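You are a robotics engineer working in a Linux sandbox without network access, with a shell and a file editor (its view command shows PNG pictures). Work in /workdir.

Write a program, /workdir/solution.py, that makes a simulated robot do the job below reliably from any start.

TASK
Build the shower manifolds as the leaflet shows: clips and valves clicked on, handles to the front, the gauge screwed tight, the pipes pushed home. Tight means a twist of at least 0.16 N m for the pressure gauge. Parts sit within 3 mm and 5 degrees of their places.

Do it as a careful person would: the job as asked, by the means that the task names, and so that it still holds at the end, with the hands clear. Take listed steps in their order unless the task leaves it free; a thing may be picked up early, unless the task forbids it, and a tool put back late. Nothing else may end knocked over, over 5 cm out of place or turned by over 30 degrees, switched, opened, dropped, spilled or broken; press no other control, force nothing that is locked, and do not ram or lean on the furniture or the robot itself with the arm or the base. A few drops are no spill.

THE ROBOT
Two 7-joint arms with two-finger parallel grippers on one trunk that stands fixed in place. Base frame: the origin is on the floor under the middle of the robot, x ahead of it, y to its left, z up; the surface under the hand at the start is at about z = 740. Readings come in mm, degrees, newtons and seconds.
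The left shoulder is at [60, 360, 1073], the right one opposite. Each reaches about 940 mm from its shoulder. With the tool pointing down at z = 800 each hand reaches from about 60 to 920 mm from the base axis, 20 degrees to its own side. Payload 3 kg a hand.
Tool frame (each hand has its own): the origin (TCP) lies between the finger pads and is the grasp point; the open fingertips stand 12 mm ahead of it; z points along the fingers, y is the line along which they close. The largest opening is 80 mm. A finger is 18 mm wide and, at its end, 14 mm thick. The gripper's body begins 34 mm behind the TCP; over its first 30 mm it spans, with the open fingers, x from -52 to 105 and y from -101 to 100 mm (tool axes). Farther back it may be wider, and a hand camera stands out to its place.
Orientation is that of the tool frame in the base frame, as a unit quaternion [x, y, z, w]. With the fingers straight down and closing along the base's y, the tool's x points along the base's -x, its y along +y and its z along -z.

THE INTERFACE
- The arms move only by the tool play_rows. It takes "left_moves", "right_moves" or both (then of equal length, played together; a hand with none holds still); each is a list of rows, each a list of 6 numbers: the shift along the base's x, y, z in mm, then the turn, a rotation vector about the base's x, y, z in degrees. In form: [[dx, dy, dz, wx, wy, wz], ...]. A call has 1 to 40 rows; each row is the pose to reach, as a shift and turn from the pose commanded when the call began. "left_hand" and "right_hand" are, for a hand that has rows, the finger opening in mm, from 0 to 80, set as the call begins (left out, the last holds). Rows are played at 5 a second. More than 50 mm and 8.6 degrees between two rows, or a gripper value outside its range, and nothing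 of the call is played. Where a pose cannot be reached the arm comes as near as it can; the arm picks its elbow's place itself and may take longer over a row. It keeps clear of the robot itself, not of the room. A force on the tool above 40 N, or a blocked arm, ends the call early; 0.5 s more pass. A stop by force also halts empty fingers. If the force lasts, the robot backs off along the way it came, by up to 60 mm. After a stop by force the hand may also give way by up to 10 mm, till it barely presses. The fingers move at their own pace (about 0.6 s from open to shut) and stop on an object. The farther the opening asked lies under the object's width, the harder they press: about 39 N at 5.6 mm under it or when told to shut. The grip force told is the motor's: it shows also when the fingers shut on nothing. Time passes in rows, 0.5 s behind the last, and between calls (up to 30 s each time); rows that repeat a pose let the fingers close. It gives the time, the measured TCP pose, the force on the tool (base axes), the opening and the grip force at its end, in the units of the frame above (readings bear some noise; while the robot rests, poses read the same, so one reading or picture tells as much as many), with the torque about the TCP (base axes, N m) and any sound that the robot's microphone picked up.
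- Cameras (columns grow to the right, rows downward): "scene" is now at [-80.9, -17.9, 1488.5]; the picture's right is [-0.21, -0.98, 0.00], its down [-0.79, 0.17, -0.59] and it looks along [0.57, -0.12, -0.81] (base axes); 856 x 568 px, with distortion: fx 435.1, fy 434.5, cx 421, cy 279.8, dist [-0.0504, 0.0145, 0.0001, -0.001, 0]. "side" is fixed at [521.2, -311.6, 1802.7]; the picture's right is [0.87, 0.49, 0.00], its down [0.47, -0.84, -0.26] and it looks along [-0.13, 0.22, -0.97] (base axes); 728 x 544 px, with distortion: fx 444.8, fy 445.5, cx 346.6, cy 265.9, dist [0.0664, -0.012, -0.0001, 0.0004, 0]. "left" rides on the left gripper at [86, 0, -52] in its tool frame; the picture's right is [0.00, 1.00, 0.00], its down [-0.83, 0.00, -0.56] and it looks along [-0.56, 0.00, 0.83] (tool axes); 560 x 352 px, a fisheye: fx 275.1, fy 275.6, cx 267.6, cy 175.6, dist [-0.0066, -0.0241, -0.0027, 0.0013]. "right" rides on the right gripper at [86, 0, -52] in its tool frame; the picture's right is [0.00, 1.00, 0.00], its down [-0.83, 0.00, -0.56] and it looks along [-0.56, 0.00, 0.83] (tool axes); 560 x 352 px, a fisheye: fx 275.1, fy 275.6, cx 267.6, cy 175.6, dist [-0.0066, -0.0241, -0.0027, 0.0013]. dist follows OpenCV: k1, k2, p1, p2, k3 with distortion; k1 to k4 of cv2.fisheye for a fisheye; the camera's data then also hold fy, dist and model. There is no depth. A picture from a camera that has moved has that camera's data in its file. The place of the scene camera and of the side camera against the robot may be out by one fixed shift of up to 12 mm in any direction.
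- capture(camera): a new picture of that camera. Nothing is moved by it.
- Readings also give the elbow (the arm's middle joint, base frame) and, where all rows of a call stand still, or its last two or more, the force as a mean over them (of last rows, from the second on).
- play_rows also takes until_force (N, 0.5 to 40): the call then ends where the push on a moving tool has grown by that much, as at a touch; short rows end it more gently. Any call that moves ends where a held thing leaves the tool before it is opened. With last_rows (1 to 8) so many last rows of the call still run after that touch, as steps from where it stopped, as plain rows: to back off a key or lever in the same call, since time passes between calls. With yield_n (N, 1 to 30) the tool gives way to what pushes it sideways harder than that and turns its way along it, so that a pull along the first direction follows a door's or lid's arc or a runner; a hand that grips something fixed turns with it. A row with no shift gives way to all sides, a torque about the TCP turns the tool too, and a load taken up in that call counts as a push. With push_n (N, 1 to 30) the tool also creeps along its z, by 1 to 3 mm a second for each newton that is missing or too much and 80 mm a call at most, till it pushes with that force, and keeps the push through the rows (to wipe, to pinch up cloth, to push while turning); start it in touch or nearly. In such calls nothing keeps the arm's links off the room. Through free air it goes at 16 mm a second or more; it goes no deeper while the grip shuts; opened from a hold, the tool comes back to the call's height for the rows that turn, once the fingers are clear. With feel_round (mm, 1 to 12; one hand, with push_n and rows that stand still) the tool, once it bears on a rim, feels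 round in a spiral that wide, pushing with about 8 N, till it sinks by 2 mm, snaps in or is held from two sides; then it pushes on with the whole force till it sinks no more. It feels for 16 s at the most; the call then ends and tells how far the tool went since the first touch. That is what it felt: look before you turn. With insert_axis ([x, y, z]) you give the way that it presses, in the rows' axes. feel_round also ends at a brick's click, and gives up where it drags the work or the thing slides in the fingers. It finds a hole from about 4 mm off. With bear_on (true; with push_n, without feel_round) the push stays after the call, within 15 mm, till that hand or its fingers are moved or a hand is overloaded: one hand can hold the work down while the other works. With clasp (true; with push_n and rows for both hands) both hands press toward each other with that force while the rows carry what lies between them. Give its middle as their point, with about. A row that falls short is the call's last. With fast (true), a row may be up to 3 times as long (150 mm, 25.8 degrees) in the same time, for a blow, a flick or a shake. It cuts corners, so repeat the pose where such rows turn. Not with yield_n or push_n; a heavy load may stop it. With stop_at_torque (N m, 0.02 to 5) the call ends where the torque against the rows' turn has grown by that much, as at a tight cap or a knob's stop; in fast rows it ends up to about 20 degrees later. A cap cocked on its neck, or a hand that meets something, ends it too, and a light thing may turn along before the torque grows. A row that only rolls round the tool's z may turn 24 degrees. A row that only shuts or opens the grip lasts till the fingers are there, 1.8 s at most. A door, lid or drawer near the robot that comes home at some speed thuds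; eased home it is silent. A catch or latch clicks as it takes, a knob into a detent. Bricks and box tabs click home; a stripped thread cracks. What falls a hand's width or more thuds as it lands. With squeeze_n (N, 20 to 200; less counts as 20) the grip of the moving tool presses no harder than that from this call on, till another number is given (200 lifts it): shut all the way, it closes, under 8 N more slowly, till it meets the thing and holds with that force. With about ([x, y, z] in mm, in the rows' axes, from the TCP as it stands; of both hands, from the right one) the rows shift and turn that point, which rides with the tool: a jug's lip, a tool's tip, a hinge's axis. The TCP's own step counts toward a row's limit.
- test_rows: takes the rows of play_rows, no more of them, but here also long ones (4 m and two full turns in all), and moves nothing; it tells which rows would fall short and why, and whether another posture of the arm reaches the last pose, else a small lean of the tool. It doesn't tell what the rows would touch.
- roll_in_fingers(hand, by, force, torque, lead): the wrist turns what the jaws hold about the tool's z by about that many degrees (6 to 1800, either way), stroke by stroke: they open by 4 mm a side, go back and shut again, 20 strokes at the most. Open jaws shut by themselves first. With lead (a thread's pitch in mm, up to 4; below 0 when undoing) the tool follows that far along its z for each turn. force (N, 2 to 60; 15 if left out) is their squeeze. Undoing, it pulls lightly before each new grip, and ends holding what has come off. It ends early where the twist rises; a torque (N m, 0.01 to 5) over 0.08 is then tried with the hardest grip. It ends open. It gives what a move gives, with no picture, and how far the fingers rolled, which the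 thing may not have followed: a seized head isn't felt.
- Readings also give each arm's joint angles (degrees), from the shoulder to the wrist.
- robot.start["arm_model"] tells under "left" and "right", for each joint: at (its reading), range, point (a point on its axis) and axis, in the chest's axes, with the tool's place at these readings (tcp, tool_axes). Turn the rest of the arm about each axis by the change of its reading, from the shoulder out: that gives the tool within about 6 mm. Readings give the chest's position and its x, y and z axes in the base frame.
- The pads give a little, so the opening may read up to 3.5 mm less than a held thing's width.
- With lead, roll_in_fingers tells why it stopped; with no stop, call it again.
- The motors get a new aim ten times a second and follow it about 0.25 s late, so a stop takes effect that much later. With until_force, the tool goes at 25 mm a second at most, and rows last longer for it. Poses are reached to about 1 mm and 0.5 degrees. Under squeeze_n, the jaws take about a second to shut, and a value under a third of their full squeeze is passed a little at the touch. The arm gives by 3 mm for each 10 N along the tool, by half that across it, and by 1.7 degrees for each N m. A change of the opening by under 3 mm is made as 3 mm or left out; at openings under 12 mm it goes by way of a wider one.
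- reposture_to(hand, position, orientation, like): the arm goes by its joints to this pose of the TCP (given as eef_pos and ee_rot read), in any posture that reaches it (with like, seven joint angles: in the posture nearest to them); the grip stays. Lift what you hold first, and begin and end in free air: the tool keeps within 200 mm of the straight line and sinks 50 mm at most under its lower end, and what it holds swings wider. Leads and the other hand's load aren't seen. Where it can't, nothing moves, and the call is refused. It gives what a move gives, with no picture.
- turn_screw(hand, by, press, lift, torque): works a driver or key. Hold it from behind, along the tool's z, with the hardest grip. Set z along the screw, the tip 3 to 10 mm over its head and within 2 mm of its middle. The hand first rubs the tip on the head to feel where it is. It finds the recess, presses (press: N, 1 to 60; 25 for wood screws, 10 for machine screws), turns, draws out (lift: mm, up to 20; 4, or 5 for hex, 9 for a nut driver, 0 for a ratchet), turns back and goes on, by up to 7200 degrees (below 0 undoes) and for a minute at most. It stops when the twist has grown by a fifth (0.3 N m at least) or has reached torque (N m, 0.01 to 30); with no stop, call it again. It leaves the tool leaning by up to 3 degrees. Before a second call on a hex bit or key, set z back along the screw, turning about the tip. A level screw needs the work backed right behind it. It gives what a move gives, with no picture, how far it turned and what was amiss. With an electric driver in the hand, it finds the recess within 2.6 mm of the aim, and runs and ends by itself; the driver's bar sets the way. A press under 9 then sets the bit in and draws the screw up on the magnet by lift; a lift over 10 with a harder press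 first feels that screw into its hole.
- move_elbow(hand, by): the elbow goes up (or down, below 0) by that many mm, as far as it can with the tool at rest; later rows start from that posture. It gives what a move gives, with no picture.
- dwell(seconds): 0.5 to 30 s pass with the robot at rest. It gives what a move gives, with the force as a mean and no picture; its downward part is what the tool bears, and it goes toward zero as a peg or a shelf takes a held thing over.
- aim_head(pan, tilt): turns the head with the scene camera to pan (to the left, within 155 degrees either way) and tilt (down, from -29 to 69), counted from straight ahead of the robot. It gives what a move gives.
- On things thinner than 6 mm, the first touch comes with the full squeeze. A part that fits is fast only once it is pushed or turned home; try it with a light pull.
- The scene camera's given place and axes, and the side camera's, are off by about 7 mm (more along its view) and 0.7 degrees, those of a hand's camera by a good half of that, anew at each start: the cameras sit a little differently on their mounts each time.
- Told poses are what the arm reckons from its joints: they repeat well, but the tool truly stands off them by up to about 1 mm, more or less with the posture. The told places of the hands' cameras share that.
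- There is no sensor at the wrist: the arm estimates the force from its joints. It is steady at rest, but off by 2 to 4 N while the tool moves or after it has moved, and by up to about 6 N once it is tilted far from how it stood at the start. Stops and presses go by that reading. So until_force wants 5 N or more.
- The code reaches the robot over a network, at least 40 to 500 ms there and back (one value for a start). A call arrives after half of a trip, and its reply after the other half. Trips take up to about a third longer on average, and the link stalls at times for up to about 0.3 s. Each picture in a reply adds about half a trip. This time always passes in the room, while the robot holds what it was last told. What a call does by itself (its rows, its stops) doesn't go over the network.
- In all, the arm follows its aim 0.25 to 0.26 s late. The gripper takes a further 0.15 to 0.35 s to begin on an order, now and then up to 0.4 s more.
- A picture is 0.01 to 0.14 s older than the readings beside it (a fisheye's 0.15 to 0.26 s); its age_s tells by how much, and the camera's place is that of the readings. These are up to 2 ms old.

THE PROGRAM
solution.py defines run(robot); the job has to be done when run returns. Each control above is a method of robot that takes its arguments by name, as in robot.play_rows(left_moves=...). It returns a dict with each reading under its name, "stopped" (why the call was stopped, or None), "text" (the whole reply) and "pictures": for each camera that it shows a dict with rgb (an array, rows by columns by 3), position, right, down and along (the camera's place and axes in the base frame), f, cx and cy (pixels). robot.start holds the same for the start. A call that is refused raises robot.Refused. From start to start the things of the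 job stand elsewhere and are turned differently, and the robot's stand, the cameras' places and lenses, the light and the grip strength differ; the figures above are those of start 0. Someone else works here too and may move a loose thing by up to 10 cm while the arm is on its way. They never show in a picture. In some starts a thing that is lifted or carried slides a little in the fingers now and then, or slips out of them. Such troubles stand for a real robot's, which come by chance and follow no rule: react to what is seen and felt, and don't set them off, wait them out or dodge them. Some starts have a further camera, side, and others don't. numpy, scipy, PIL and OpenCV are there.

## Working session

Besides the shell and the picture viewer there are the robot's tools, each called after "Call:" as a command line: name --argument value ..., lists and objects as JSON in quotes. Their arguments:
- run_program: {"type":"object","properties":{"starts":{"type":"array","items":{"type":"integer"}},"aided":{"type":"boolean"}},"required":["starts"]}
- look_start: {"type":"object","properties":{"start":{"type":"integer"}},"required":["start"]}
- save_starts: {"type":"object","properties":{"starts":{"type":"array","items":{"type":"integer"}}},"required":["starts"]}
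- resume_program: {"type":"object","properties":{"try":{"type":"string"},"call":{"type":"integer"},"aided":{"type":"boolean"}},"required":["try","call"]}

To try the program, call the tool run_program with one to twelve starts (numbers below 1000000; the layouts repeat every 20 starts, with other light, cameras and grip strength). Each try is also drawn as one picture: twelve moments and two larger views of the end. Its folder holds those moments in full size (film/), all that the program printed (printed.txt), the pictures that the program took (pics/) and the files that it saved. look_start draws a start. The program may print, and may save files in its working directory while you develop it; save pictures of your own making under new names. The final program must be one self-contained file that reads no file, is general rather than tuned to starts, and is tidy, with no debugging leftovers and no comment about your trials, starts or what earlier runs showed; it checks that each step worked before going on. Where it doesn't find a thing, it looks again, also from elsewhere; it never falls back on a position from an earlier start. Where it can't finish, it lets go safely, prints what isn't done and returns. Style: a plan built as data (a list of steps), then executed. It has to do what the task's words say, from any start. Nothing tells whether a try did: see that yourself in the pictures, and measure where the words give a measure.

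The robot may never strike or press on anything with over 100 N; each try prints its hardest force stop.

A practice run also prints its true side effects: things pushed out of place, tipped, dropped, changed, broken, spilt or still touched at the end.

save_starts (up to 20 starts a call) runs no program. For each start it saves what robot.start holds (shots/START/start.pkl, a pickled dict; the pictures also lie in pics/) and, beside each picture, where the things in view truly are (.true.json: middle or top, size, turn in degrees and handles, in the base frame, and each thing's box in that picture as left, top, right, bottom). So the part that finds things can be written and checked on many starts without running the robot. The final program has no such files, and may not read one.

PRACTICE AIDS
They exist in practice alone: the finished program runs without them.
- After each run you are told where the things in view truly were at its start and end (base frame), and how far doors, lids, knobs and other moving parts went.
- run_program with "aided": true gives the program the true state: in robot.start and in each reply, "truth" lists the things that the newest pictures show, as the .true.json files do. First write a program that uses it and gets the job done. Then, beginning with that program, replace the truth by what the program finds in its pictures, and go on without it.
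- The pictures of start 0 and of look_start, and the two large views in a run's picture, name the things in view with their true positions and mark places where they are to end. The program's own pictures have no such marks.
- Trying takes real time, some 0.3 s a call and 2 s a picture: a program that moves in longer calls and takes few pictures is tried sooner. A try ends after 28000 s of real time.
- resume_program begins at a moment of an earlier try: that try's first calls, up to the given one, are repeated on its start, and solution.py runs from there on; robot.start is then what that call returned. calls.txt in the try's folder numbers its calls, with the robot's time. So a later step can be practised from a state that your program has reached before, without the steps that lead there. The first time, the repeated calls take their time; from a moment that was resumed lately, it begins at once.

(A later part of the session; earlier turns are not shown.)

```bash
cd /workdir && sed -n 505,1000p solution.py
```

```text
class Trouble(Exception):
    """A step went wrong in a way that another attempt may mend."""


class Lost(Trouble):
    """A part is not where it should be."""

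    def __init__(self, message, where):
        super().__init__(message)
        self.where = where


class Kinematics:
    """The arm's joints, to tell which poses it reaches and in what posture."""

    def __init__(self, start, side):
        model = start["arm_model"][side]
        chest = Pose(start["chest position"], np.array(start["chest axes"]).T)
        self.at, self.range = np.array(model["at"]), np.array(model["range"])
        self.range[2] = (-28, 28)
        self.points, self.axes = chest(model["point"]), unit(np.array(model["axis"]) @ chest.R.T)
        self.tool = chest @ Pose(model["tcp"], Rotation.from_matrix(np.array(model["tool_axes"]).T).as_matrix())
        self.shoulder = self.points[0]
        tool, points, _ = self.forward(vec(0, 0, 0, 168, 0, 90, 0))
        wrist = tool.inv()(points[5])
        self.folded, self.wrist = np.linalg.norm(points[5] - self.shoulder), (np.hypot(*wrist[:2]), -wrist[2])

    def forward(self, q):
        """The tool's pose, and each joint's point and axis."""
        chain, points, axes = Pose(), [], []
        for point, axis, change in zip(self.points, self.axes, q - self.at):
            points.append(chain(point))
            axes.append(chain.R @ axis)
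            R = turn(axis * change)
            chain = chain @ Pose(point - R @ point, R)
        return chain @ self.tool, np.array(points), np.array(axes)

    def eased(self, pose):
        """The pose, leaning as far as it takes to keep the wrist from coming nearer to the shoulder than the elbow folds."""
        out = unit((pose.t - self.shoulder) * vec(1, 1, 0))
        for lean in range(40):
            R = turn(lean * np.cross(EZ, out)) @ pose.R
            z = R[:, 2]
            wrist = pose.t - self.wrist[0] * unit(out - (out @ z) * z) - self.wrist[1] * z
            if np.linalg.norm(wrist - self.shoulder) >= self.folded or z[2] > -0.5:
                break
        return Pose(pose.t, R)

    def solve(self, pose, margin=4.0):
        """Joint angles with the elbow up and away from all limits, or None."""
        lo, hi = self.range[:, 0] + margin, self.range[:, 1] - margin
        wrist = pose((0, 0, -200)) - self.shoulder
        q = vec(heading(wrist) * self.axes[0][2], 5, 0, 115, 0, 60, 0)
        tool, _, axes = self.forward(q)
        twist = wrap(heading(pose.R[:, 1]) - heading(tool.R[:, 1])) * axes[6][2]
        q[6] = wrap(twist - self.range[6].mean()) + self.range[6].mean()
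        for _ in range(40):
            q = np.clip(q, lo, hi)
            tool, points, axes = self.forward(q)
            miss = np.concatenate([pose.t - tool.t, 4 * rotvec(pose.R @ tool.R.T)])
            if np.linalg.norm(miss) < 1:
                return q
            J = np.vstack([np.radians(np.cross(axes, tool.t - points).T), 4 * axes.T])
            freedom = vec(1, 1, 0.15, 1, 1, 1, 1)
            for _ in range(2):
                step = freedom * (J.T @ np.linalg.solve((J * freedom) @ J.T + 0.02 * np.eye(6), miss))
                freedom[((q <= lo) & (step < 0)) | ((q >= hi) & (step > 0))] = 1e-4
            q = q + step * min(1.0, 20 / np.abs(step).max())
        return None


class Arm:
    """One arm. Poses are those of the tool as its own camera places it among the things."""

    def __init__(self, robot, side):
        self.robot, self.side = robot, side
        self.kin = Kinematics(robot.start, side)
        self.outward = 1.0 if side == "left" else -1.0
        self.mount, self.shift, self.bias = Pose(), np.zeros(3), np.zeros(3)
        self.part, self.hold, self.grip, self.doubt = None, None, None, 1.0
        self.looks, self.clicks, self.pops = 0, 0, []
        self.read(robot.start)
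        self.aim = self.reading

    def read(self, reply):
        def get(name):
            return np.array(reply[f"{self.side}_{name}"], float)

        self.reading = Pose(get("eef_pos"), Rotation.from_quat(get("ee_rot")).as_matrix())
        self.joints, self.opening, self.reply = get("joint angles"), float(get("opening")), reply
        self.listen(reply)
        if self.part and self.opening < self.hold.narrowest:
            part, self.part, self.aim = self.part, None, self.reading
            raise Lost(f"the {part} slipped out of the fingers", self.pose.t)

    def listen(self, reply):
        sounds = " ".join(line for line in reply["text"].splitlines() if line.startswith("heard"))
        self.clicks += "snap" in sounds or "click" in sounds
        if "pop" in sounds:
            self.pops.append(self.pose.t)

    @property
    def pose(self):
        return self.reading.shifted(self.bias)

    @property
    def goal(self):
        return self.aim.shifted(self.bias)

    def path(self, poses, step, swing):
        """Poses at small steps on straight lines through the poses; a roll goes the way that the wrist allows."""
        def divided(start, d, w):
            n = int(np.ceil(max(np.linalg.norm(d) / step, np.linalg.norm(w) / swing, 1) - 1e-3))
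            return [start.nudged(np.concatenate([d, w]) * i / n) for i in range(1, n + 1)]

        steps = poses[:1]
        for last, target in zip(poses, poses[1:]):
            w = rotvec(target.R @ last.R.T)
            joints = self.kin.solve(self.kin.eased(target)) if np.linalg.norm(w) > 100 else None
            if joints is not None:
                roll = (w @ last.R[:, 2]) * (self.kin.forward(self.joints)[2][6] @ self.reading.R[:, 2])
                if abs(self.joints[6] + roll - joints[6]) > 200:
                    w = w - 360 * unit(w)
            for pose in map(self.kin.eased, divided(last, target.t - last.t, w)):
                steps += divided(steps[-1], pose.t - steps[-1].t, rotvec(pose.R @ steps[-1].R.T))
        return steps[1:]

    def rows(self, poses):
        """Rows for poses, with the turn carried on smoothly past half a circle."""
        rows, before = [], np.zeros(3)
        for p in poses:
            w = rotvec(p.R @ self.goal.R.T)
            before = min((w, w - 360 * unit(w)), key=lambda c: np.linalg.norm(c - before))
            rows.append([round(float(c), 3) for c in (*(p.t - self.goal.t), *before)])
        return rows

    def move(self, *targets, step=40.0, swing=8.0, rest=1, opening=None, **options):
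        """Goes through the targets in straight lines. Returns why it stopped early, or None."""
        poses = self.path([self.goal, *(targets or [self.goal])], step, swing)
        poses += poses[-1:] * rest
        if opening is not None:
            options[f"{self.side}_hand"] = float(np.clip(opening, 0, 80))
        while poses:
            batch, poses = poses[:40], poses[40:]
            self.read(self.robot.play_rows(**{f"{self.side}_moves": self.rows(batch)}, **options))
            self.aim = batch[-1].shifted(-self.bias)
            off, turned = self.reading.gap(self.aim)
            if self.reply["stopped"] or {"push_n", "yield_n"} & set(options) or off > 3 or turned > 2.5:
                self.aim = self.reading
                return self.reply["stopped"] or (None if {"push_n", "yield_n"} & set(options) else "short")
        return None

    def withdraw(self, shift):
        """Moves away by the shift, also where a push was still on."""
        target = self.pose.shifted(shift)
        if self.move(target, step=20) and self.pose.gap(target)[0] > 6:
            self.move(target, step=20)

    def take(self, part, hold, doubt=1.0):
        """Shuts the fingers on the part; doubt scales how far it may sit from where the hold has it."""
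        if self.move(opening=0, rest=0):
            self.move(opening=0, rest=0)
        if not hold.narrowest < self.opening < hold.width + 3:
            self.move(opening=hold.opening, rest=0)
            raise Lost(f"the fingers missed the {part}", self.pose.t)
        self.part, self.hold, self.grip, self.doubt = part, hold, hold.tool.inv(), doubt

    def release(self):
        self.part = None
        self.move(opening=self.hold.opening, rest=0)

    def can_follow(self, *targets):
        rows = self.rows(self.path([self.goal, *targets], 120, 25))
        if len(rows) > 40:
            return False
        reply = self.robot.test_rows(**{f"{self.side}_moves": rows})
        return "short" not in reply["text"]

    def sweep(self, pose):
        """The poses that the tool passes when all joints turn evenly toward this one."""
        joints = self.kin.solve(pose)
        return [] if joints is None else [self.kin.forward(q)[0] for q in np.linspace(self.joints, joints, 30)[2:]]

    def reposture(self, pose):
        """Goes to the pose by the joints, if it can into the posture with the elbow up."""
        joints, target = self.kin.solve(pose), pose.shifted(-self.bias)
        orientation = Rotation.from_matrix(target.R).as_quat().tolist()
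        for posture in ([] if joints is None else [{"like": joints.tolist()}]) + [{}]:
            try:
                self.read(self.robot.reposture_to(hand=self.side, position=target.t.tolist(), orientation=orientation, **posture))
            except self.robot.Refused:
                continue
            self.aim = self.reading
            return
        raise Trouble(f"the {self.side} arm cannot change its posture")

    def look(self):
        """A picture from this hand's camera, taken while the tool is free."""
        reply = self.robot.capture(camera=self.side)
        self.listen(reply)
        picture = dict(reply["pictures"][self.side])
        picture["position"] = np.asarray(picture["position"]) + self.shift
        view = View(picture, self.mount)
        view.tool = view.told @ CAMERA.inv()
        view.blockers = placed(hand_solids(self.opening, 1.5)[:5], view.tool)
        self.looks += 1
        self.bias += (view.tool.t - self.reading.t - self.bias) / min(self.looks, 8)
        self.aim = view.tool.shifted(-self.bias)
        return view

    def at_ease(self, pose):
        """The pose, moved toward or away from the shoulder to where the wrist can turn freely."""
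        out = (pose.t - self.kin.shoulder) * vec(1, 1, 0)
        return pose.shifted(unit(out) * np.clip(np.linalg.norm(out), 430, 620) - out)

    def viewpoint(self, spot, distance, yaw, tilt):
        """The tool pose at which the camera looks at the spot; tilt 34 looks straight down."""
        R = turn(yaw * EZ) @ turn(tilt * EY) @ DOWN
        return Pose(spot - R @ CAMERA((0, 0, distance)), R)


# ---------------------------------------------------------------- finding things

class Part:
    def __init__(self, kind, colour, pose, score=0.0):
        self.kind, self.colour, self.pose, self.score = kind, colour, pose, score
        self.shape = SOLIDS[kind](colour)
        self.sort, self.step, self.confirmed, self.examined = (kind, colour), None, False, False

    @property
    def solids(self):
        return placed(self.shape, self.pose)

    @property
    def points(self):
        return self.pose(POINTS[self.kind])

    @property
    def middle(self):
        return self.pose(MIDDLE[self.kind])

    @property
    def lying(self):
        return abs(self.pose.R[2, 2]) < 0.7

    @property
    def squared(self):
        """The pose; for a manifold rolled about its bar till it is upright or on its side."""
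        roll = heading(self.pose.R[2, [2, 1]]) * (self.kind == "manifold")
        return spun(self.kind, self.pose, 90 * np.clip(round(roll / 90), -1, 1) - roll)

    def __str__(self):
        return f"{self.colour} {self.kind}" if self.kind in ("manifold", "valve", "pipe") else self.kind


MIDDLE = {"manifold": (0, 0, 12), "clip": (0, 0, 18), "gauge": (0, 0, 30), "valve": (0, 0, 32), "pipe": (0, 0, 45)}


def spun(kind, pose, by):
    """A part's pose, turned about its long axis."""
    middle = vec(*MIDDLE[kind])
    return pose @ Pose(middle, turn(by * (EX if kind == "manifold" else EZ))) @ Pose(-middle)


def ring(radius, z, n=8):
    return [(radius * np.cos(a), radius * np.sin(a), z) for a in np.arange(n) * 2 * np.pi / n]


# Points of a part that show its colour, and points next to them that do not.
PROBES = {
    "manifold": ([(x, 0, 14) for x in (-152, -138, -124)] + [(x, y, 22) for x in (-27.5, 27.5) for y in (-7, 7)],
                 [(x, 0, 22) for x in (-170, -100, -70, 0, 60)]),
    "dial": (ring(16, 45.8), ring(26, 45.8)),
    "case": (ring(19, 32), [(0, 0, 3)] + ring(34, 36, 4)),
    "standing valve": (ring(10.3, 63.8, 12) + [(x, 0, z) for x in (-20, -24) for z in (47, 42, 36)], ring(17, 63.8)),
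    "lying valve": ([p for z in (4, 15, 49, 60) for p in ring(8, z, 4)] + [(-23, 0, z) for z in (20, 26, 32, 38, 44)],
                    [(5, 0, 32), (0, 0, 32), (0, 0, -10), (0, 0, 74)]),
    "pipe": ([(0, 0, z) for z in range(4, 90, 9)], ring(14, 84, 4)),
}


def lattice(xs, ys, zs):
    return [(x, y, z) for x in xs for y in ys for z in zs]


# A clip has no colour to tell it by: points on the edges of its upper faces, in two sets with the direction across them.
LEGS, SIDES = (-25.9, -21.2, 21.2, 25.9), (-7.3, 7.3)
EDGE_PROBES = {
    "standing clip": ((lattice((-20, -10, 0, 10, 20), SIDES, [29.7]), EY), (lattice((-25.3, 25.3), (-3, 3), [29.7]), EX)),
    "lying clip": ((lattice((-16, -5, 5, 16), [7.3], (23.8, 29.7)), EZ), (lattice(LEGS, [7.3], (5, 12, 19)), EX)),
    "upturned clip": ((lattice((-12, 0, 12), SIDES, [23.8]), EY), (lattice(LEGS, (-3, 3), [0.3]), EX)),
    "clip on end": ((lattice([-25.9], SIDES, (5, 15, 25)), EY), (lattice([-25.9], (-3, 3), (0.3, 29.7)), EZ)),
}


def rest(kind, rotation, then=(0, 0, 0)):
    """The part turned by the rotation vectors, its lowest point at height 0 and its middle over the origin."""
    R = turn(then) @ turn(rotation)
    depth = max(-s.pose.t[2] + (np.hypot(*s.pose.R[2, :2]) * s.half[0] + abs(s.pose.R[2, 2]) * s.half[2] if s.round
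                                else np.abs(s.pose.R[2]) @ s.half) for s in placed(SOLIDS[kind]("red"), Pose(R=R)))
    middle = R @ MIDDLE[kind]
    return Pose((-middle[0], -middle[1], depth), R)


# The ways a part can rest: its pose, the turn about the vertical after which it looks the same, its probes.
RESTS = {
    "manifold": [(rest("manifold", (a, 0, 0)), 360, "manifold") for a in (0, 90, -90)],
    "clip": [(rest("clip", w), period, probes)
             for w, period, probes in (((0, 0, 0), 180, "standing clip"), ((90, 0, 0), 360, "lying clip"),
                                       ((180, 0, 0), 180, "upturned clip"), ((0, 90, 0), 360, "clip on end"))],
    "gauge": [(rest("gauge", (a, 0, 0)), period, probes)
              for a, period, probes in ((0, 0, "dial"), (180, 0, "case"), (90, 360, "case"), (61, 360, "dial"))],
    "valve": [(rest("valve", (0, 0, 0)), 360, "standing valve"),
              (rest("valve", (0, 0, 18), (90, 0, 0)), 360, "lying valve")],
    "pipe": [(rest("pipe", (0, 0, 0)), 0, "pipe"), (rest("pipe", (90, 0, 0)), 180, "pipe")],
}
# Likewise for a part that has fallen onto something.
PROPPED = {
    "gauge": RESTS["gauge"],
    "clip": RESTS["clip"] + [(rest("clip", (30, 0, 0)), 360, "standing clip")],
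    "manifold": [(rest("manifold", (a, 0, 0), (0, b, 0)), 360, "manifold") for a in (0, 90, -90) for b in range(-20, 21, 10)],
    "valve": [(rest("valve", (0, 0, 18), (a, 0, 0)), 360, "lying valve") for a in range(50, 131, 20)],
    "pipe": [(rest("pipe", (a, 0, 0)), 360, "pipe") for a in range(45, 91, 15)],
}


def covered(view, solids):
    """The pixels that show these solids, or nothing of use."""
    height, width, _ = view.rgb.shape
    grid = np.stack(np.meshgrid(np.arange(0, width, 2), np.arange(0, height, 2)), -1) + 0.5
    hit = cast(solids, view.pose.t, view.rays(grid).reshape(-1, 3))[1].reshape(grid.shape[:2]) >= 0
    return np.kron(ndimage.binary_dilation(hit) | ~view.inside(grid, 1), np.ones((2, 2), bool))[:height, :width]


def colour_map(view, colour):
    """How much each pixel looks like the colour, from 0 to 1; NaN where the hand hides the room."""
    if colour not in view.maps:
        rgb = cv2.GaussianBlur(view.rgb, (0, 0), 0.7)
        r, g = rgb[..., 0], rgb[..., 1]
        if colour in ("white", "black"):
            light = likeness(colour, rgb)
            out = np.clip(1.6 * cv2.morphologyEx(light, cv2.MORPH_TOPHAT, np.ones((61, 61))) - 0.4, 0, 1)
            out *= np.clip((rgb.min(2) / (rgb.max(2) + 1) - 0.58) / 0.14, 0, 1)
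        elif colour == "blue":
            out = np.clip(likeness(colour, rgb) - 0.8, 0, 1)
        elif colour == "paper":
            light = likeness("white", rgb)
            out = np.clip(light - np.percentile(light, 25) - 0.7, 0, 1)
        elif colour == "cloth":
            out = np.clip(((r - g) / (r + g + 12) - 0.18) / 0.06, 0, 1)
        else:
            out = likeness(colour, rgb)
        if "hidden" not in view.maps:
            view.maps["hidden"] = covered(view, view.blockers)
        view.maps[colour] = np.where(view.maps["hidden"], np.nan, out).astype(np.float32)
    return view.maps[colour]


class Grid:
    """A patch of the room, seen from above in level slices, with the known solids left out."""

    def __init__(self, views, centre, half, cell=2.0, known=()):
        self.views, self.cell, self.slices, self.slopes = views, cell, {}, {}
        self.masks = [np.where(covered(view, [*known, *view.blockers]), np.nan, 0).astype(np.float32) for view in views]
        axes = [c + np.arange(-h, h, cell) for c, h in zip(centre, half)]
        self.xy = np.stack(np.meshgrid(*axes, indexing="ij"), -1)

    def level_cut(self, images, z):
        points = np.dstack([self.xy, np.full(self.xy.shape[:2], z)])
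        return [view.sample(view.project(points), image) for view, image in zip(self.views, images)]

    def seen(self, feature, z):
        """How much a feature shows at this height in each view: a colour, or an edge across a heading."""
        if isinstance(feature, str):
            return np.array(self.level_cut([colour_map(v, feature) + m for v, m in zip(self.views, self.masks)], z))
        if z not in self.slopes:
            cuts = self.level_cut([shade(v.rgb) + m[..., None] for v, m in zip(self.views, self.masks)], z)
            self.slopes[z] = [np.array([cv2.Sobel(cut, -1, j, 1 - j) / 4 for cut in cuts]) for j in (0, 1)]
        (gx, gy), c, s = self.slopes[z], float(np.cos(np.radians(feature))), float(np.sin(np.radians(feature)))
        across, along = c * gx + s * gy, c * gy - s * gx
        return np.clip(np.hypot(across[..., 0], across[..., 1]) - np.hypot(along[..., 0], along[..., 1]), 0, 1)

    def agreed(self, feature, z):
        """The feature at this height as far as the views agree on it."""
        key = (feature, round(z / 3))
        if key not in self.slices:
            seen = self.seen(feature, 3.0 * key[1])
            count = (~np.isnan(seen)).sum(0)
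            mean = np.nansum(seen, 0) / np.maximum(count, 1)
            least = np.nan_to_num(np.fmin.reduce(seen, 0))
            self.slices[key] = ((mean + least) / 2 * np.where(count < min(2, len(seen)), 0.8, 1)).astype(np.float32)
        return self.slices[key]

    def match(self, feature, points):
        """For each place of the origin, the mean of the feature at the points."""
        total = np.zeros(self.xy.shape[:2], np.float32)
        n, m = total.shape
        for x, y, z in points:
            i, j = round(x / self.cell), round(y / self.cell)
            if abs(i) < n and abs(j) < m:
                total[max(0, -i):n - max(0, i), max(0, -j):m - max(0, j)] += \
                    self.agreed(feature, z)[max(0, i):n + min(0, i), max(0, j):m + min(0, j)]
        return total / len(points)

    def probe(self, probes, colour, pose):
        """For each place of the origin, how well the probes tell of a part at this pose."""
        if probes in EDGE_PROBES:
            a, b = (self.match(round(heading(pose.R @ across) / 18) % 10 * 18, pose(points))
                    for points, across in EDGE_PROBES[probes])
            return np.sqrt(a * b)
        shown, (on, off) = "white" if probes == "dial" else colour, PROBES[probes]
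        return self.match(shown, pose(on)) - 0.6 * self.match(shown, pose(off))


def guesses(grid, kind, colour, rests, floors, limit):
    """Likely poses of such parts, the best first. floors: for each height, where in the grid they may rest on it."""
    found = []
    for resting, period, probes in rests:
        best = np.zeros(grid.xy.shape[:2], np.float32)
        choice, poses = np.zeros(best.shape, int), []
        for z, where in floors:
            for yaw in np.arange(0, period or 1, 3 if kind == "manifold" else 9):
                poses.append(level((0, 0, z), yaw) @ resting)
                score = where * grid.probe(probes, colour, poses[-1])
                choice[score > best] = len(poses) - 1
                best = np.maximum(best, score)
        peaks = np.argwhere((best > 0.33) & (best == ndimage.maximum_filter(best, 9)))
        last = []
        for i, j in sorted(peaks.tolist(), key=lambda p: -best[p[0], p[1]]):
            if len(last) < limit and all(np.hypot(i - a, j - b) > 5 for a, b in last):
                last.append((i, j))
                found.append((best[i, j], poses[choice[i, j]].shifted(vec(*grid.xy[i, j], 0))))
    return sorted(found, key=lambda f: -f[0])


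def paleness(solids, views, others):
    """How free of colour the views are just inside the borders of the solids, from 0 to 1."""
    borders = [outline(view, solids, others + view.blockers, view.pose) for view in views]
    rgb = [colour for view, b in zip(views, borders) if len(b.u) for colour in view.sample(b.pixels - 2 * b.normal)]
    return float(np.median(np.min(rgb, 1) / (np.max(rgb, 1) + 1))) if rgb else 0.0


def refine(part, views, others, shift=4.0, lift=2.0, lean=1.0, spin=6.0, reach=7):
    """The part's pose that best meets the views, and the share of its borders that show there; reach is in pixels."""
    centre = Pose(part.middle)
    local = centre.inv() @ part.pose

    def moved(x):
        return spun(part.kind, centre.nudged(x) @ local, x[6])

    def model(x):
        solids = placed(part.shape, moved(x))
        return [(v.pose, solids) for v in views]

    near, found = [s for s in others if s.distance(centre.t) < 220], []
    sigma = (shift, shift, lift, lean, lean, spin, 5.0 * (part.kind in ("valve", "manifold") and abs(part.pose.R[2, 2]) < 0.99))
    for spans in ((reach, reach / 2 + 1, 3, 2), (3, 3, 2, 2))[:1 + (part.kind == "clip")]:
        x, share, count = fit(model, sigma, views, near, spans)
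        if part.kind == "clip":
            share *= min(1.0, paleness(placed(part.shape, moved(x)), views, near) / 0.68)
        found.append((moved(x), share * min(1.0, count / 40)))
    return max(found, key=lambda pair: pair[1])


def is_gone(part, views, others):
    """Whether the views have a clear sight of the part's place and do not show it there."""
    if sum(len(outline(v, part.solids, others + v.blockers, v.pose).u) for v in views) < 50:
        return False
    return refine(part, views, others)[1] < 0.4


def find_handle(valve, views, others):
    """The valve's pose, turned about its axis to where the borders of its handle show best."""
    near = [s for s in others if s.distance(valve.middle) < 120]

    def shown(yaw):
        total, solids = 0.0 if yaw else 3.0, placed(valve.shape, valve.pose @ level((0, 0, 0), yaw))
        for view in views:
            borders = outline(view, solids[-1:], solids[:-1] + near + view.blockers, view.pose)
            if len(borders.u):
                offset, weight = find_borders(view, borders.pixels, borders.normal, borders.inner, 3)
                total += np.sum(weight * np.exp(-(offset / 2.5) ** 2) - 0.3)
        return total

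    return valve.pose @ level((0, 0, 0), max(range(0, 360, 10), key=shown))


def locate(part, views, others, **freedom):
    """Like refine, but what stands out from a part (a handle, a stem, legs, ports) is looked for at other turns too."""
    pose, share = refine(part, views, others, **freedom)
    rivals = []
    if part.kind == "valve":
        rivals = [find_handle(Part(part.kind, part.colour, pose), views, others)]
    elif part.kind == "gauge" and part.lying and share < 0.65:
        case = Pose(pose((0, 0, 36)))
        rivals = [case @ level((0, 0, 0), yaw) @ case.inv() @ pose for yaw in range(30, 360, 30)]
```

```bash
cd /workdir && sed -n 1000,1445p solution.py
```

```text
        rivals = [case @ level((0, 0, 0), yaw) @ case.inv() @ pose for yaw in range(30, 360, 30)]
    elif part.kind == "clip" and abs(pose.R[2, 0]) > 0.7 and share < 0.8:
        rivals = [pose @ Pose((0, 0, 30), turn(180 * EX))]
    elif part.kind == "manifold" and 0.3 < share < 0.65:
        rivals = [spun(part.kind, pose, roll) for roll in (-30, 30)]
    fits = [refine(Part(part.kind, part.colour, p), views, others, **freedom) for p in rivals if p.gap(pose)[1] > 1]
    best = max(fits, key=lambda pair: pair[1], default=(pose, share))
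    return best if best[1] > share - 0.1 * (part.kind == "valve") else (pose, share)


def tell_ends(valve, views, others):
    """The valve's pose, turned end for end if the views show its waist nearer to the other end."""
    centre = Pose(valve.middle)
    local = centre.inv() @ valve.pose

    def model(x):
        solids = placed(valve_solids(valve.colour, 32 + x[6]), centre.nudged(x) @ local)
        return [(v.pose, solids) for v in views]

    x = fit(model, (1.5, 1.5, 1, 1, 1, 1.5, 1.5), views, others, (4, 3, 2, 2))[0]
    return centre.nudged(x) @ local @ (END_FOR_END if x[6] > 0 else Pose())


def settle(part, views, others):
    """Fits a part that rests on something: level if that meets the views, else leaning."""
    part.pose, share = locate(part, views, others, lift=0.6, lean=0.5)
    if share < 0.85:
        leaning, better = refine(part, views, others, lift=3.0, lean=6.0)
        if better > share + 0.06:
            part.pose, share = leaning, better - 0.03
    return share


def has_room(part, solids):
    """Whether the part can be where it is thought to be, with these solids in their places."""
    solids = [s for s in solids if s.colour in RANK]
    return clearance(part.points, solids) > -3 and clearance(np.array([s.pose.t for s in part.solids]), solids) > 0


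def detect(views, centre, half, wanted, bench, least):
    """The parts of the wanted sorts, {(kind, colour): number}, that the views show in a patch of the room."""
    others = bench.solids()
    grid = Grid(views, centre, half, known=others)
    heights = bench.floor(np.dstack([grid.xy, grid.xy[..., 0]])).round(1)
    floors = [(z, ndimage.maximum_filter(heights == z, 15)) for z in np.unique(heights)]
    rails = [(bench.table + TRAY_HEIGHT + RAIL, 1.0)]
    candidates = [(match, Part(kind, colour, pose)) for (kind, colour), n in wanted.items() for match, pose
                  in guesses(grid, kind, colour, RESTS[kind], floors + rails * (kind == "manifold"), n + 2)[:2 * n + 4]]
    found = []
    for needed in (0.75, (0.75 + least) / 2, least):
        def fits_in(part):
            return (sum(p.sort == part.sort for p in found) < wanted[part.sort]
                    and has_room(part, others + [s for p in found for s in p.solids]))

        for match, part in sorted(candidates, key=lambda c: -c[0]):
            if part not in found and fits_in(part):
                part.score = settle(part, views, others + [s for p in found for s in p.solids])
                if part.score > 0.85 and match > 0.55 and fits_in(part):
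                    found.append(part)
        for _, part in sorted(candidates, key=lambda c: -c[1].score - 0.3 * c[0]):
            if part not in found and part.score > needed and fits_in(part):
                found.append(part)
        candidates = [c for c in candidates if c[1].score > 0.25]
    return found


def detect_propped(views, centre, half, sort, bench):
    """Like detect, but for one part of a sort that lies on top of something."""
    (kind, colour), others, found = sort, bench.solids(), []
    grid = Grid(views, centre, half, known=[s for s in others if s.colour in (colour, "pale")])
    floors = [(bench.table + z, 1.0) for z in range(0, 61, 12)]
    parts = [Part(kind, colour, pose) for _, pose in guesses(grid, kind, colour, PROPPED[kind], floors, 12)]
    for part in [part for part in parts if clearance(part.points, others) > -7][:12]:
        for reach in (12, 7):
            part.pose, part.score = locate(part, views, others, lift=5, lean=6, reach=reach)
        if part.score > 0.62 and has_room(part, others) and (part.points[:, 2] - bench.floor(part.points)).min() > -4:
            found.append(part)
    return sorted(found, key=lambda part: -part.score)[:1]


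# ---------------------------------------------------------------- the table and what is on it

STOCK = {"left": {("manifold", "red"): 1, ("manifold", "blue"): 1, ("clip", "white"): 4},
         "right": {("gauge", "black"): 1, ("valve", "red"): 2, ("valve", "blue"): 3,
                   ("pipe", "red"): 2, ("pipe", "blue"): 3}}
PEGS = [(x, y) for x in (-110, -30, 45, 120) for y in (75, 0, -75) if x < 100 or y >= 0]
FITTING_POINTS = {"left": surface_points([box("wood", (x - 5, x + 5), (-30, 105), (0, RAIL)) for x in (-56, 84)], 3.0),
                  "right": surface_points([rod("wood", 5.5, (0, 13), 2, (x, y, 0)) for x, y in PEGS], 3.0)}
LEAFLET_POINTS = [(0.44 * z - 6, y, z) for y in range(-225, 226, 9) for z in range(0, 300, 9)]


def rim(half, margin, step=12.0):
    """Points round a rectangle about the origin that is wider by the margin."""
    a, b = vec(*half) + margin
    return ([(x, s * b, 0) for x in np.arange(-a, a, step) for s in (-1, 1)]
            + [(s * a, y, 0) for y in np.arange(-b, b, step) for s in (-1, 1)])


def best_place(grid, z, yaws, score):
    """The level pose at which score(turned pose), a map over the grid, is highest, and that score."""
    maps = np.array([score(level((0, 0, z), yaw)) for yaw in yaws])
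    k, i, j = np.unravel_index(np.argmax(maps), maps.shape)
    return level((*grid.xy[i, j], z), yaws[k]), float(maps[k, i, j])


def spot_plate(views, centre, half, z):
    """The plate's rough pose from its red and blue patches."""
    grid = Grid(views, centre, half, 3.0)
    inside, outside = rim((30, 20), -4) + rim((30, 20), -12), rim((30, 20), 5)

    def score(pose):
        maps = [grid.match(colour, pose(vec(x, 145, 0) + inside)) - grid.match(colour, pose(vec(x, 145, 0) + outside))
                for colour, x in ROW_X.items()]
        return np.minimum(*maps) + 0.2 * np.maximum(*maps)

    return best_place(grid, z, np.arange(-20, 21, 2), score)


def spot_tray(views, near, z):
    """A tray's pose from its four edges."""
    grid = Grid(views, near, TRAY + 130)
    ends = lattice((-TRAY[0], TRAY[0]), range(-105, 106, 10), [0])
    sides = lattice(range(-155, 156, 10), (-TRAY[1], TRAY[1]), [0])
    return best_place(grid, z, range(-10, 11), lambda pose: np.sqrt(grid.match(0, pose(ends)) * grid.match(90, pose(sides))))


def spot_leaflet(views, near, z):
    """The pose of the leaflet's foot: the line at which the dark table ends and the pale sheet begins."""
    grid = Grid(views, near, (110, 400), 3.0)
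    sheet, table = (lattice([x], range(-205, 206, 10), [0]) for x in (6, -6))
    return best_place(grid, z, range(-20, 21), lambda pose: grid.match("paper", pose(sheet)) - grid.match("paper", pose(table)))


def cloth_points(views, centre, half, floor):
    """Points that fill the room which cloth takes up in all the views."""
    grid = Grid(views, centre, half, 6.0)
    for view in views:
        mask = np.nan_to_num(colour_map(view, "cloth")) > 0.5
        mask = ndimage.binary_fill_holes(ndimage.binary_closing(ndimage.binary_opening(mask), iterations=6))
        view.maps["heap"] = np.where(view.maps["hidden"], np.nan, mask).astype(np.float32)
    points = []
    for z in np.arange(floor + 15, floor + 170, 6):
        seen = grid.seen("heap", z)
        full = ((seen > 0.5).sum(0) >= 2) & ~(seen <= 0.5).any(0)
        points += [(x, y, z) for x, y in grid.xy[ndimage.binary_opening(full)]]
    return np.array(points).reshape(-1, 3)


class Bench:
    """What is known of the things on the table. Until the leaflet is seen, it is taken to stand right behind the work."""

    def __init__(self, plate):
        self.plate, self.trays, self.clutter = plate, {}, np.zeros((0, 3))
        self.leaflet = plate @ Pose((170, -170, -BOARD))
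        self.loose, self.mounted = [], {}

    @property
    def table(self):
        return self.plate.t[2] - BOARD

    def parts(self, *without):
        return [p for p in self.loose + list(self.mounted.values()) if p not in without]

    def missing(self):
        """How many parts of each sort are not accounted for."""
        return Counter(STOCK["left"]) + Counter(STOCK["right"]) - Counter(p.sort for p in self.parts())

    def seat(self, step):
        return (self.mounted[step.base].pose if step.base else self.plate) @ step.seat

    def boards(self):
        return [(self.plate, vec(110, 170))] + [(pose, TRAY) for pose in self.trays.values()]

    def floor(self, points):
        """The height of the table, the plate or a tray under each point."""
        z = np.full(np.shape(points)[:-1], self.table)
        for pose, half in self.boards():
            z = np.where((np.abs(pose.inv()(points)[..., :2]) < half).all(-1), pose.t[2], z)
        return z

    def solids(self, *without):
        """All that may hide a part from a camera."""
        return placed(PLATE[2:], self.plate) + [s for p in self.parts(*without) for s in p.solids]

    def obstacles(self, *without):
        """Points on all that a hand must keep clear of."""
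        points = [self.clutter, self.leaflet(LEAFLET_POINTS), self.plate(PLATE_POINTS)]
        points += [pose(FITTING_POINTS[side]) for side, pose in self.trays.items()]
        points += [pose(rim(half, 0, 4.0)) for pose, half in self.boards()]
        return np.vstack(points + [p.points for p in self.parts(*without)])


# ---------------------------------------------------------------- moving about

MARGIN = 14.0


class Space:
    """The room that one hand has, with the part that it holds."""

    def __init__(self, bench, points):
        self.bench, self.points = bench, points

    def room(self, solids, far=25.0):
        """The least gap between the solids and anything else."""
        corners = np.vstack([s.corners() for s in solids])
        lo, hi = corners.min(0) - far, corners.max(0) + far
        near = self.points[self.points[:, 2] > lo[2]]
        near = near[((near > lo) & (near < hi)).all(1)]
        gap = min(far, float((corners[:, 2] - self.bench.floor(corners)).min()) + 3)
        return clearance(near, solids, gap) if len(near) else gap


def outfit(pose, opening, part=None, grip=None):
    """The solids of a hand at a pose, with those of the part in it."""
    return placed(hand_solids(opening), pose) + (placed(part.shape, pose @ grip) if part else [])


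def raised(pose, height):
    return Pose((pose.t[0], pose.t[1], max(height, pose.t[2])), pose.R)


def backed(tool, distance):
    return tool.shifted(-distance * tool.R[:, 2])


def facing(yaw, tilt=0.0):
    """A tool that points down, turned by yaw and leaning by tilt with its camera up."""
    return turn(yaw * EZ) @ turn(tilt * EY) @ DOWN


class Crew:
    """The robot with its two arms at the bench."""

    def __init__(self, robot):
        self.robot, self.bench = robot, None
        self.arms = {side: Arm(robot, side) for side in ("left", "right")}
        self.done, self.sought, self.failed, self.mistaken = set(), None, [], []

    def other(self, arm):
        return self.arms["left" if arm.side == "right" else "right"]

    def nearest(self, point):
        return self.arms["left" if point[1] > 0 else "right"]

    def forget(self, part):
        """Takes the part off the bench's lists; if it was mounted, its step is to be done again."""
        if part.step:
            del self.bench.mounted[part.step.name]
            self.done.discard(part.step.name)
            part.step = None
        else:
            self.bench.loose.remove(part)

    def space(self, arm):
        mate = self.other(arm)
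        hand = surface_points(outfit(mate.pose, mate.opening, mate.part, mate.grip), 9.0)
        return Space(self.bench, np.vstack([self.bench.obstacles(), hand]))

    def park(self, arm, work=None):
        """Takes the hand out to its side, well away from the plate and from where the other hand is to work."""
        x, y, _ = self.bench.plate.t
        out = np.clip(400 + (y if work is None else work[1]) * arm.outward, 470 + y * arm.outward, 760)
        aside = Pose((np.clip(x - 30, 430, 520), out * arm.outward, self.bench.table + 250), DOWN)
        miss = (arm.goal.t - aside.t) * vec(1, arm.goal.t[1] * arm.outward < out, 1)
        if np.linalg.norm(miss) > 30:
            self.fly(arm, aside)

    def travel(self, arm, target, opening=None, onward=50.0):
        """Goes to the target, with the other hand out of the way unless it holds something."""
        if not self.other(arm).part:
            self.park(self.other(arm), target.t)
        self.sought = (arm, target)
        self.fly(arm, target, opening, onward)

    def fly(self, arm, target, opening=None, onward=0.0):
        """Up as far as needed, across and down to the target; if need be by a detour, on which the posture may change.

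        onward is how far the tool must be free to go on along its fingers from there.
        """
        space, start, width = self.space(arm), arm.goal, max(arm.opening, opening or 0)
        beyond = backed(target, -onward)

        def free(poses):
            return all(space.room(outfit(pose, width, arm.part, arm.grip), MARGIN) >= MARGIN for pose in poses)

        def leg(a, b):
            for height in np.arange(max(a.t[2], b.t[2]), self.bench.table + 460, 15):
                ends = [raised(a, height), raised(b, height)]
                if free(arm.path(ends, 18, 9)):
                    return ends
            raise Trouble(f"no free way for the {arm.side} hand")

        def pruned(*poses):
            return [p for before, p in zip((arm.goal, *poses), poses) if max(p.gap(before)) > 0.5] or poses[-1:]

        route = pruned(*leg(start, target), target)
        if not arm.can_follow(*route, beyond):
            first, second = arm.at_ease(start), arm.at_ease(target)
            out, across, back = leg(start, first), leg(first, second), leg(second, target)
            route = pruned(*out, *across, *back, target)
            if not arm.can_follow(*route, beyond):
                height = max(across[0].t[2] + 60, self.bench.table + 280)
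                arm.move(*pruned(*out, raised(first, height)))
                if arm.pose.t[2] < height - 40 and not free(arm.sweep(raised(second, height))):
                    raise Trouble(f"the {arm.side} arm has no room to change its posture")
                arm.reposture(raised(second, height))
                route = pruned(*back, target)
        why = arm.move(*route, opening=opening)
        if why == "short" and arm.pose.gap(target)[0] < 25:
            why = arm.move(target)
        if why:
            raise Trouble(f"the {arm.side} arm stopped on its way ({why})")

    def glance(self, arm, spot, distance, yaw, tilt):
        """A picture of the spot; yaw counts toward the robot's middle."""
        space = Space(self.bench, self.bench.obstacles())
        for farther, more in ((0, 0), (0, 12), (0, -12), (60, 0), (0, 24), (60, 12), (60, -12)):
            pose = arm.viewpoint(spot, distance + farther, -arm.outward * yaw, tilt + more)
            if arm.kin.solve(pose) is not None and space.room(outfit(pose, 80)) > 15:
                self.travel(arm, pose, opening=80, onward=0.0)
                return [arm.look()]
        return []

    def look_round(self, arm, spot, ways):
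        return [view for way in ways for view in self.glance(arm, spot, *way)]


# ---------------------------------------------------------------- looking the work over

PLATE_VIEWS = ((260, 0, 15), (230, 45, 5), (210, 90, 0), (260, 90, 28), (230, -45, 10))
TRAY_VIEWS = ((290, 0, 12), (290, 45, 22), (280, 90, 10))
SEARCH_VIEWS = ((260, -30, 25), (260, 30, 8), (250, 90, 25))
HEAP_VIEWS = ((330, 90, 30), (300, 90, -5), (320, 30, 10))


def find_plate(crew):
    """The plate's rough place, from the head's camera."""
    robot = crew.robot
    picture = robot.start["pictures"]["scene"]
    for pan, tilt in ((-10, 52), (10, 48), (-30, 48), (-10, 38)):
        view = View(picture)
        plate, score = spot_plate([view], (500, -50), (350, 550), 740 + BOARD)
        x, share, _ = fit(lambda x: [(view.pose, placed(PLATE, plate.nudged(x)))], (8, 8, 0, 0, 0, 4), [view])
        if score > 0.8 and share > 0.4:
            return plate.nudged(x)
        for arm in crew.arms.values():
            arm.move(raised(arm.goal, 1080), Pose((430, 520 * arm.outward, 1080), DOWN))
        robot.aim_head(pan=pan, tilt=tilt)
        picture = robot.capture(camera="scene")["pictures"]["scene"]
    raise Trouble("the mounting plate is not to be seen")


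def calibrate(crew, arm):
    """Finds from pictures of the plate and the fingers how the camera sits on the hand. Gives the plate's pose and the views."""
    plate = crew.bench.plate
    views = crew.look_round(arm, plate((0, 20, 0)), PLATE_VIEWS)
    bare = [View(v.picture) for v in views]
    plate = spot_plate(views[:1], plate.t[:2], (160, 230), plate.t[2])[0]
    x = fit(lambda x: [(views[0].pose, placed(PLATE, plate.nudged(x)))], (8, 8, 0, 0, 0, 4), views[:1], spans=(12, 8, 5))[0]
    plate, mount = plate.nudged(x), Pose()
    for wobble, spans in ((0, (14, 10, 7, 5)), (0.3, (4, 3, 2))):
        def model(x):
            cameras = [v.told @ mount.nudged(x[6:12]) for v in views]
            solids = placed(PLATE, plate.nudged(x[:6]))
            return ([(c.shifted(d), solids) for c, d in zip(cameras, x[12:].reshape(-1, 3))]
                    + [(c, placed(pad_solids(80), v.tool)) for c, v in zip(cameras, views)])

        sigma = [9, 9, 4, 0.1, 0.1, 2, 4, 4, 4, 0.5, 0.5, 0.5] + [wobble] * 3 * len(views)
        x, share, _ = fit(model, sigma, views + bare, spans=spans)
        plate, mount = plate.nudged(x[:6]), mount.nudged(x[6:12])
    if len(views) < 3 or share < 0.6:
        raise Trouble(f"the {arm.side} camera does not make out the plate")
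    arm.mount = mount
    for view in views:
        view.pose = view.told @ mount
    return plate, views


def survey_tray(crew, arm):
    """Finds the tray on the arm's side and the parts on it. Gives the tray's pose and the views."""
    bench = crew.bench
    near = bench.plate((-10, 325 * arm.outward, 0))
    views = crew.look_round(arm, near + 25 * EZ, TRAY_VIEWS)
    tray, score = spot_tray(views, near[:2], bench.table + TRAY_HEIGHT)
    if score > 0.4:
        bench.trays[arm.side] = tray
    else:
        tray = Pose(near, bench.plate.R)
    bench.loose += detect(views, tray.t[:2], TRAY + 55, STOCK[arm.side], bench, 0.55)
    return tray, views


def survey(crew, _step):
    """Learns where the plate, the trays, the parts and the things behind them are."""
    left, right = crew.arms["left"], crew.arms["right"]
    bench = crew.bench = Bench(find_plate(crew))
    bench.plate, views = calibrate(crew, right)
    leaflet, score = spot_leaflet(views + survey_tray(crew, right)[1], bench.plate((220, -150, 0))[:2], bench.table)
    if score > 0.6:
        bench.leaflet = leaflet
    shift = bench.plate.t - calibrate(crew, left)[0].t
    left.shift, left.bias = left.shift + shift, left.bias + shift
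    tray, views = survey_tray(crew, left)
    views += crew.look_round(left, tray((TRAY[0] + 50, -30, 20)), HEAP_VIEWS)
    bench.clutter = cloth_points(views, tray((TRAY[0] + 110, 0, 0))[:2], (130, 240), bench.table)


def take_stock(crew, where):
    """Looks for parts that have gone from their places: round a point, all over the table, at last on top of other things."""
    bench, searched, hints = crew.bench, [], []

    def trust(part):
        return part.score - 0.1 * sum(np.linalg.norm(part.middle - place) < 20 for place in crew.mistaken)

    def accept(least):
        for part in sorted(hints, key=trust, reverse=True):
            if trust(part) > least and part.sort in bench.missing() and has_room(part, bench.solids()):
                part.confirmed = True
                bench.loose.append(part)

    spots = [bench.plate((x, y, 0)) for x in (0, -170, 190) for y in (0, 320, -320)]
    spots = sorted(spots, key=lambda s: np.linalg.norm(s - where) + 2 * abs(bench.plate.inv()(s)[0]))
    spots.append(bench.plate((0, -560, 0)))
    for spot, ways in [(where, TRAY_VIEWS)] + [(s, SEARCH_VIEWS) for s in spots]:
        spot = vec(spot[0], spot[1], bench.table + 30)
        views = crew.look_round(crew.nearest(spot), spot, ways)
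        if not views:
            continue
        for part in bench.parts():
            if np.abs(part.middle - spot)[:2].max() < 170 and is_gone(part, views, bench.solids(part)):
                crew.forget(part)
        hints += detect(views, spot[:2], (210, 210), bench.missing(), bench, 0.6) if bench.missing() else []
        accept(0.72)
        if not bench.missing():
            return
        searched.append((views, spot))
    for views, spot in searched:
        hints += [part for sort in bench.missing() for part in detect_propped(views, spot[:2], (210, 210), sort, bench)]
        accept(0.8)
    accept(0)


# ---------------------------------------------------------------- choosing grips

ENOUGH, LEAST = 6.0, 1.5
```

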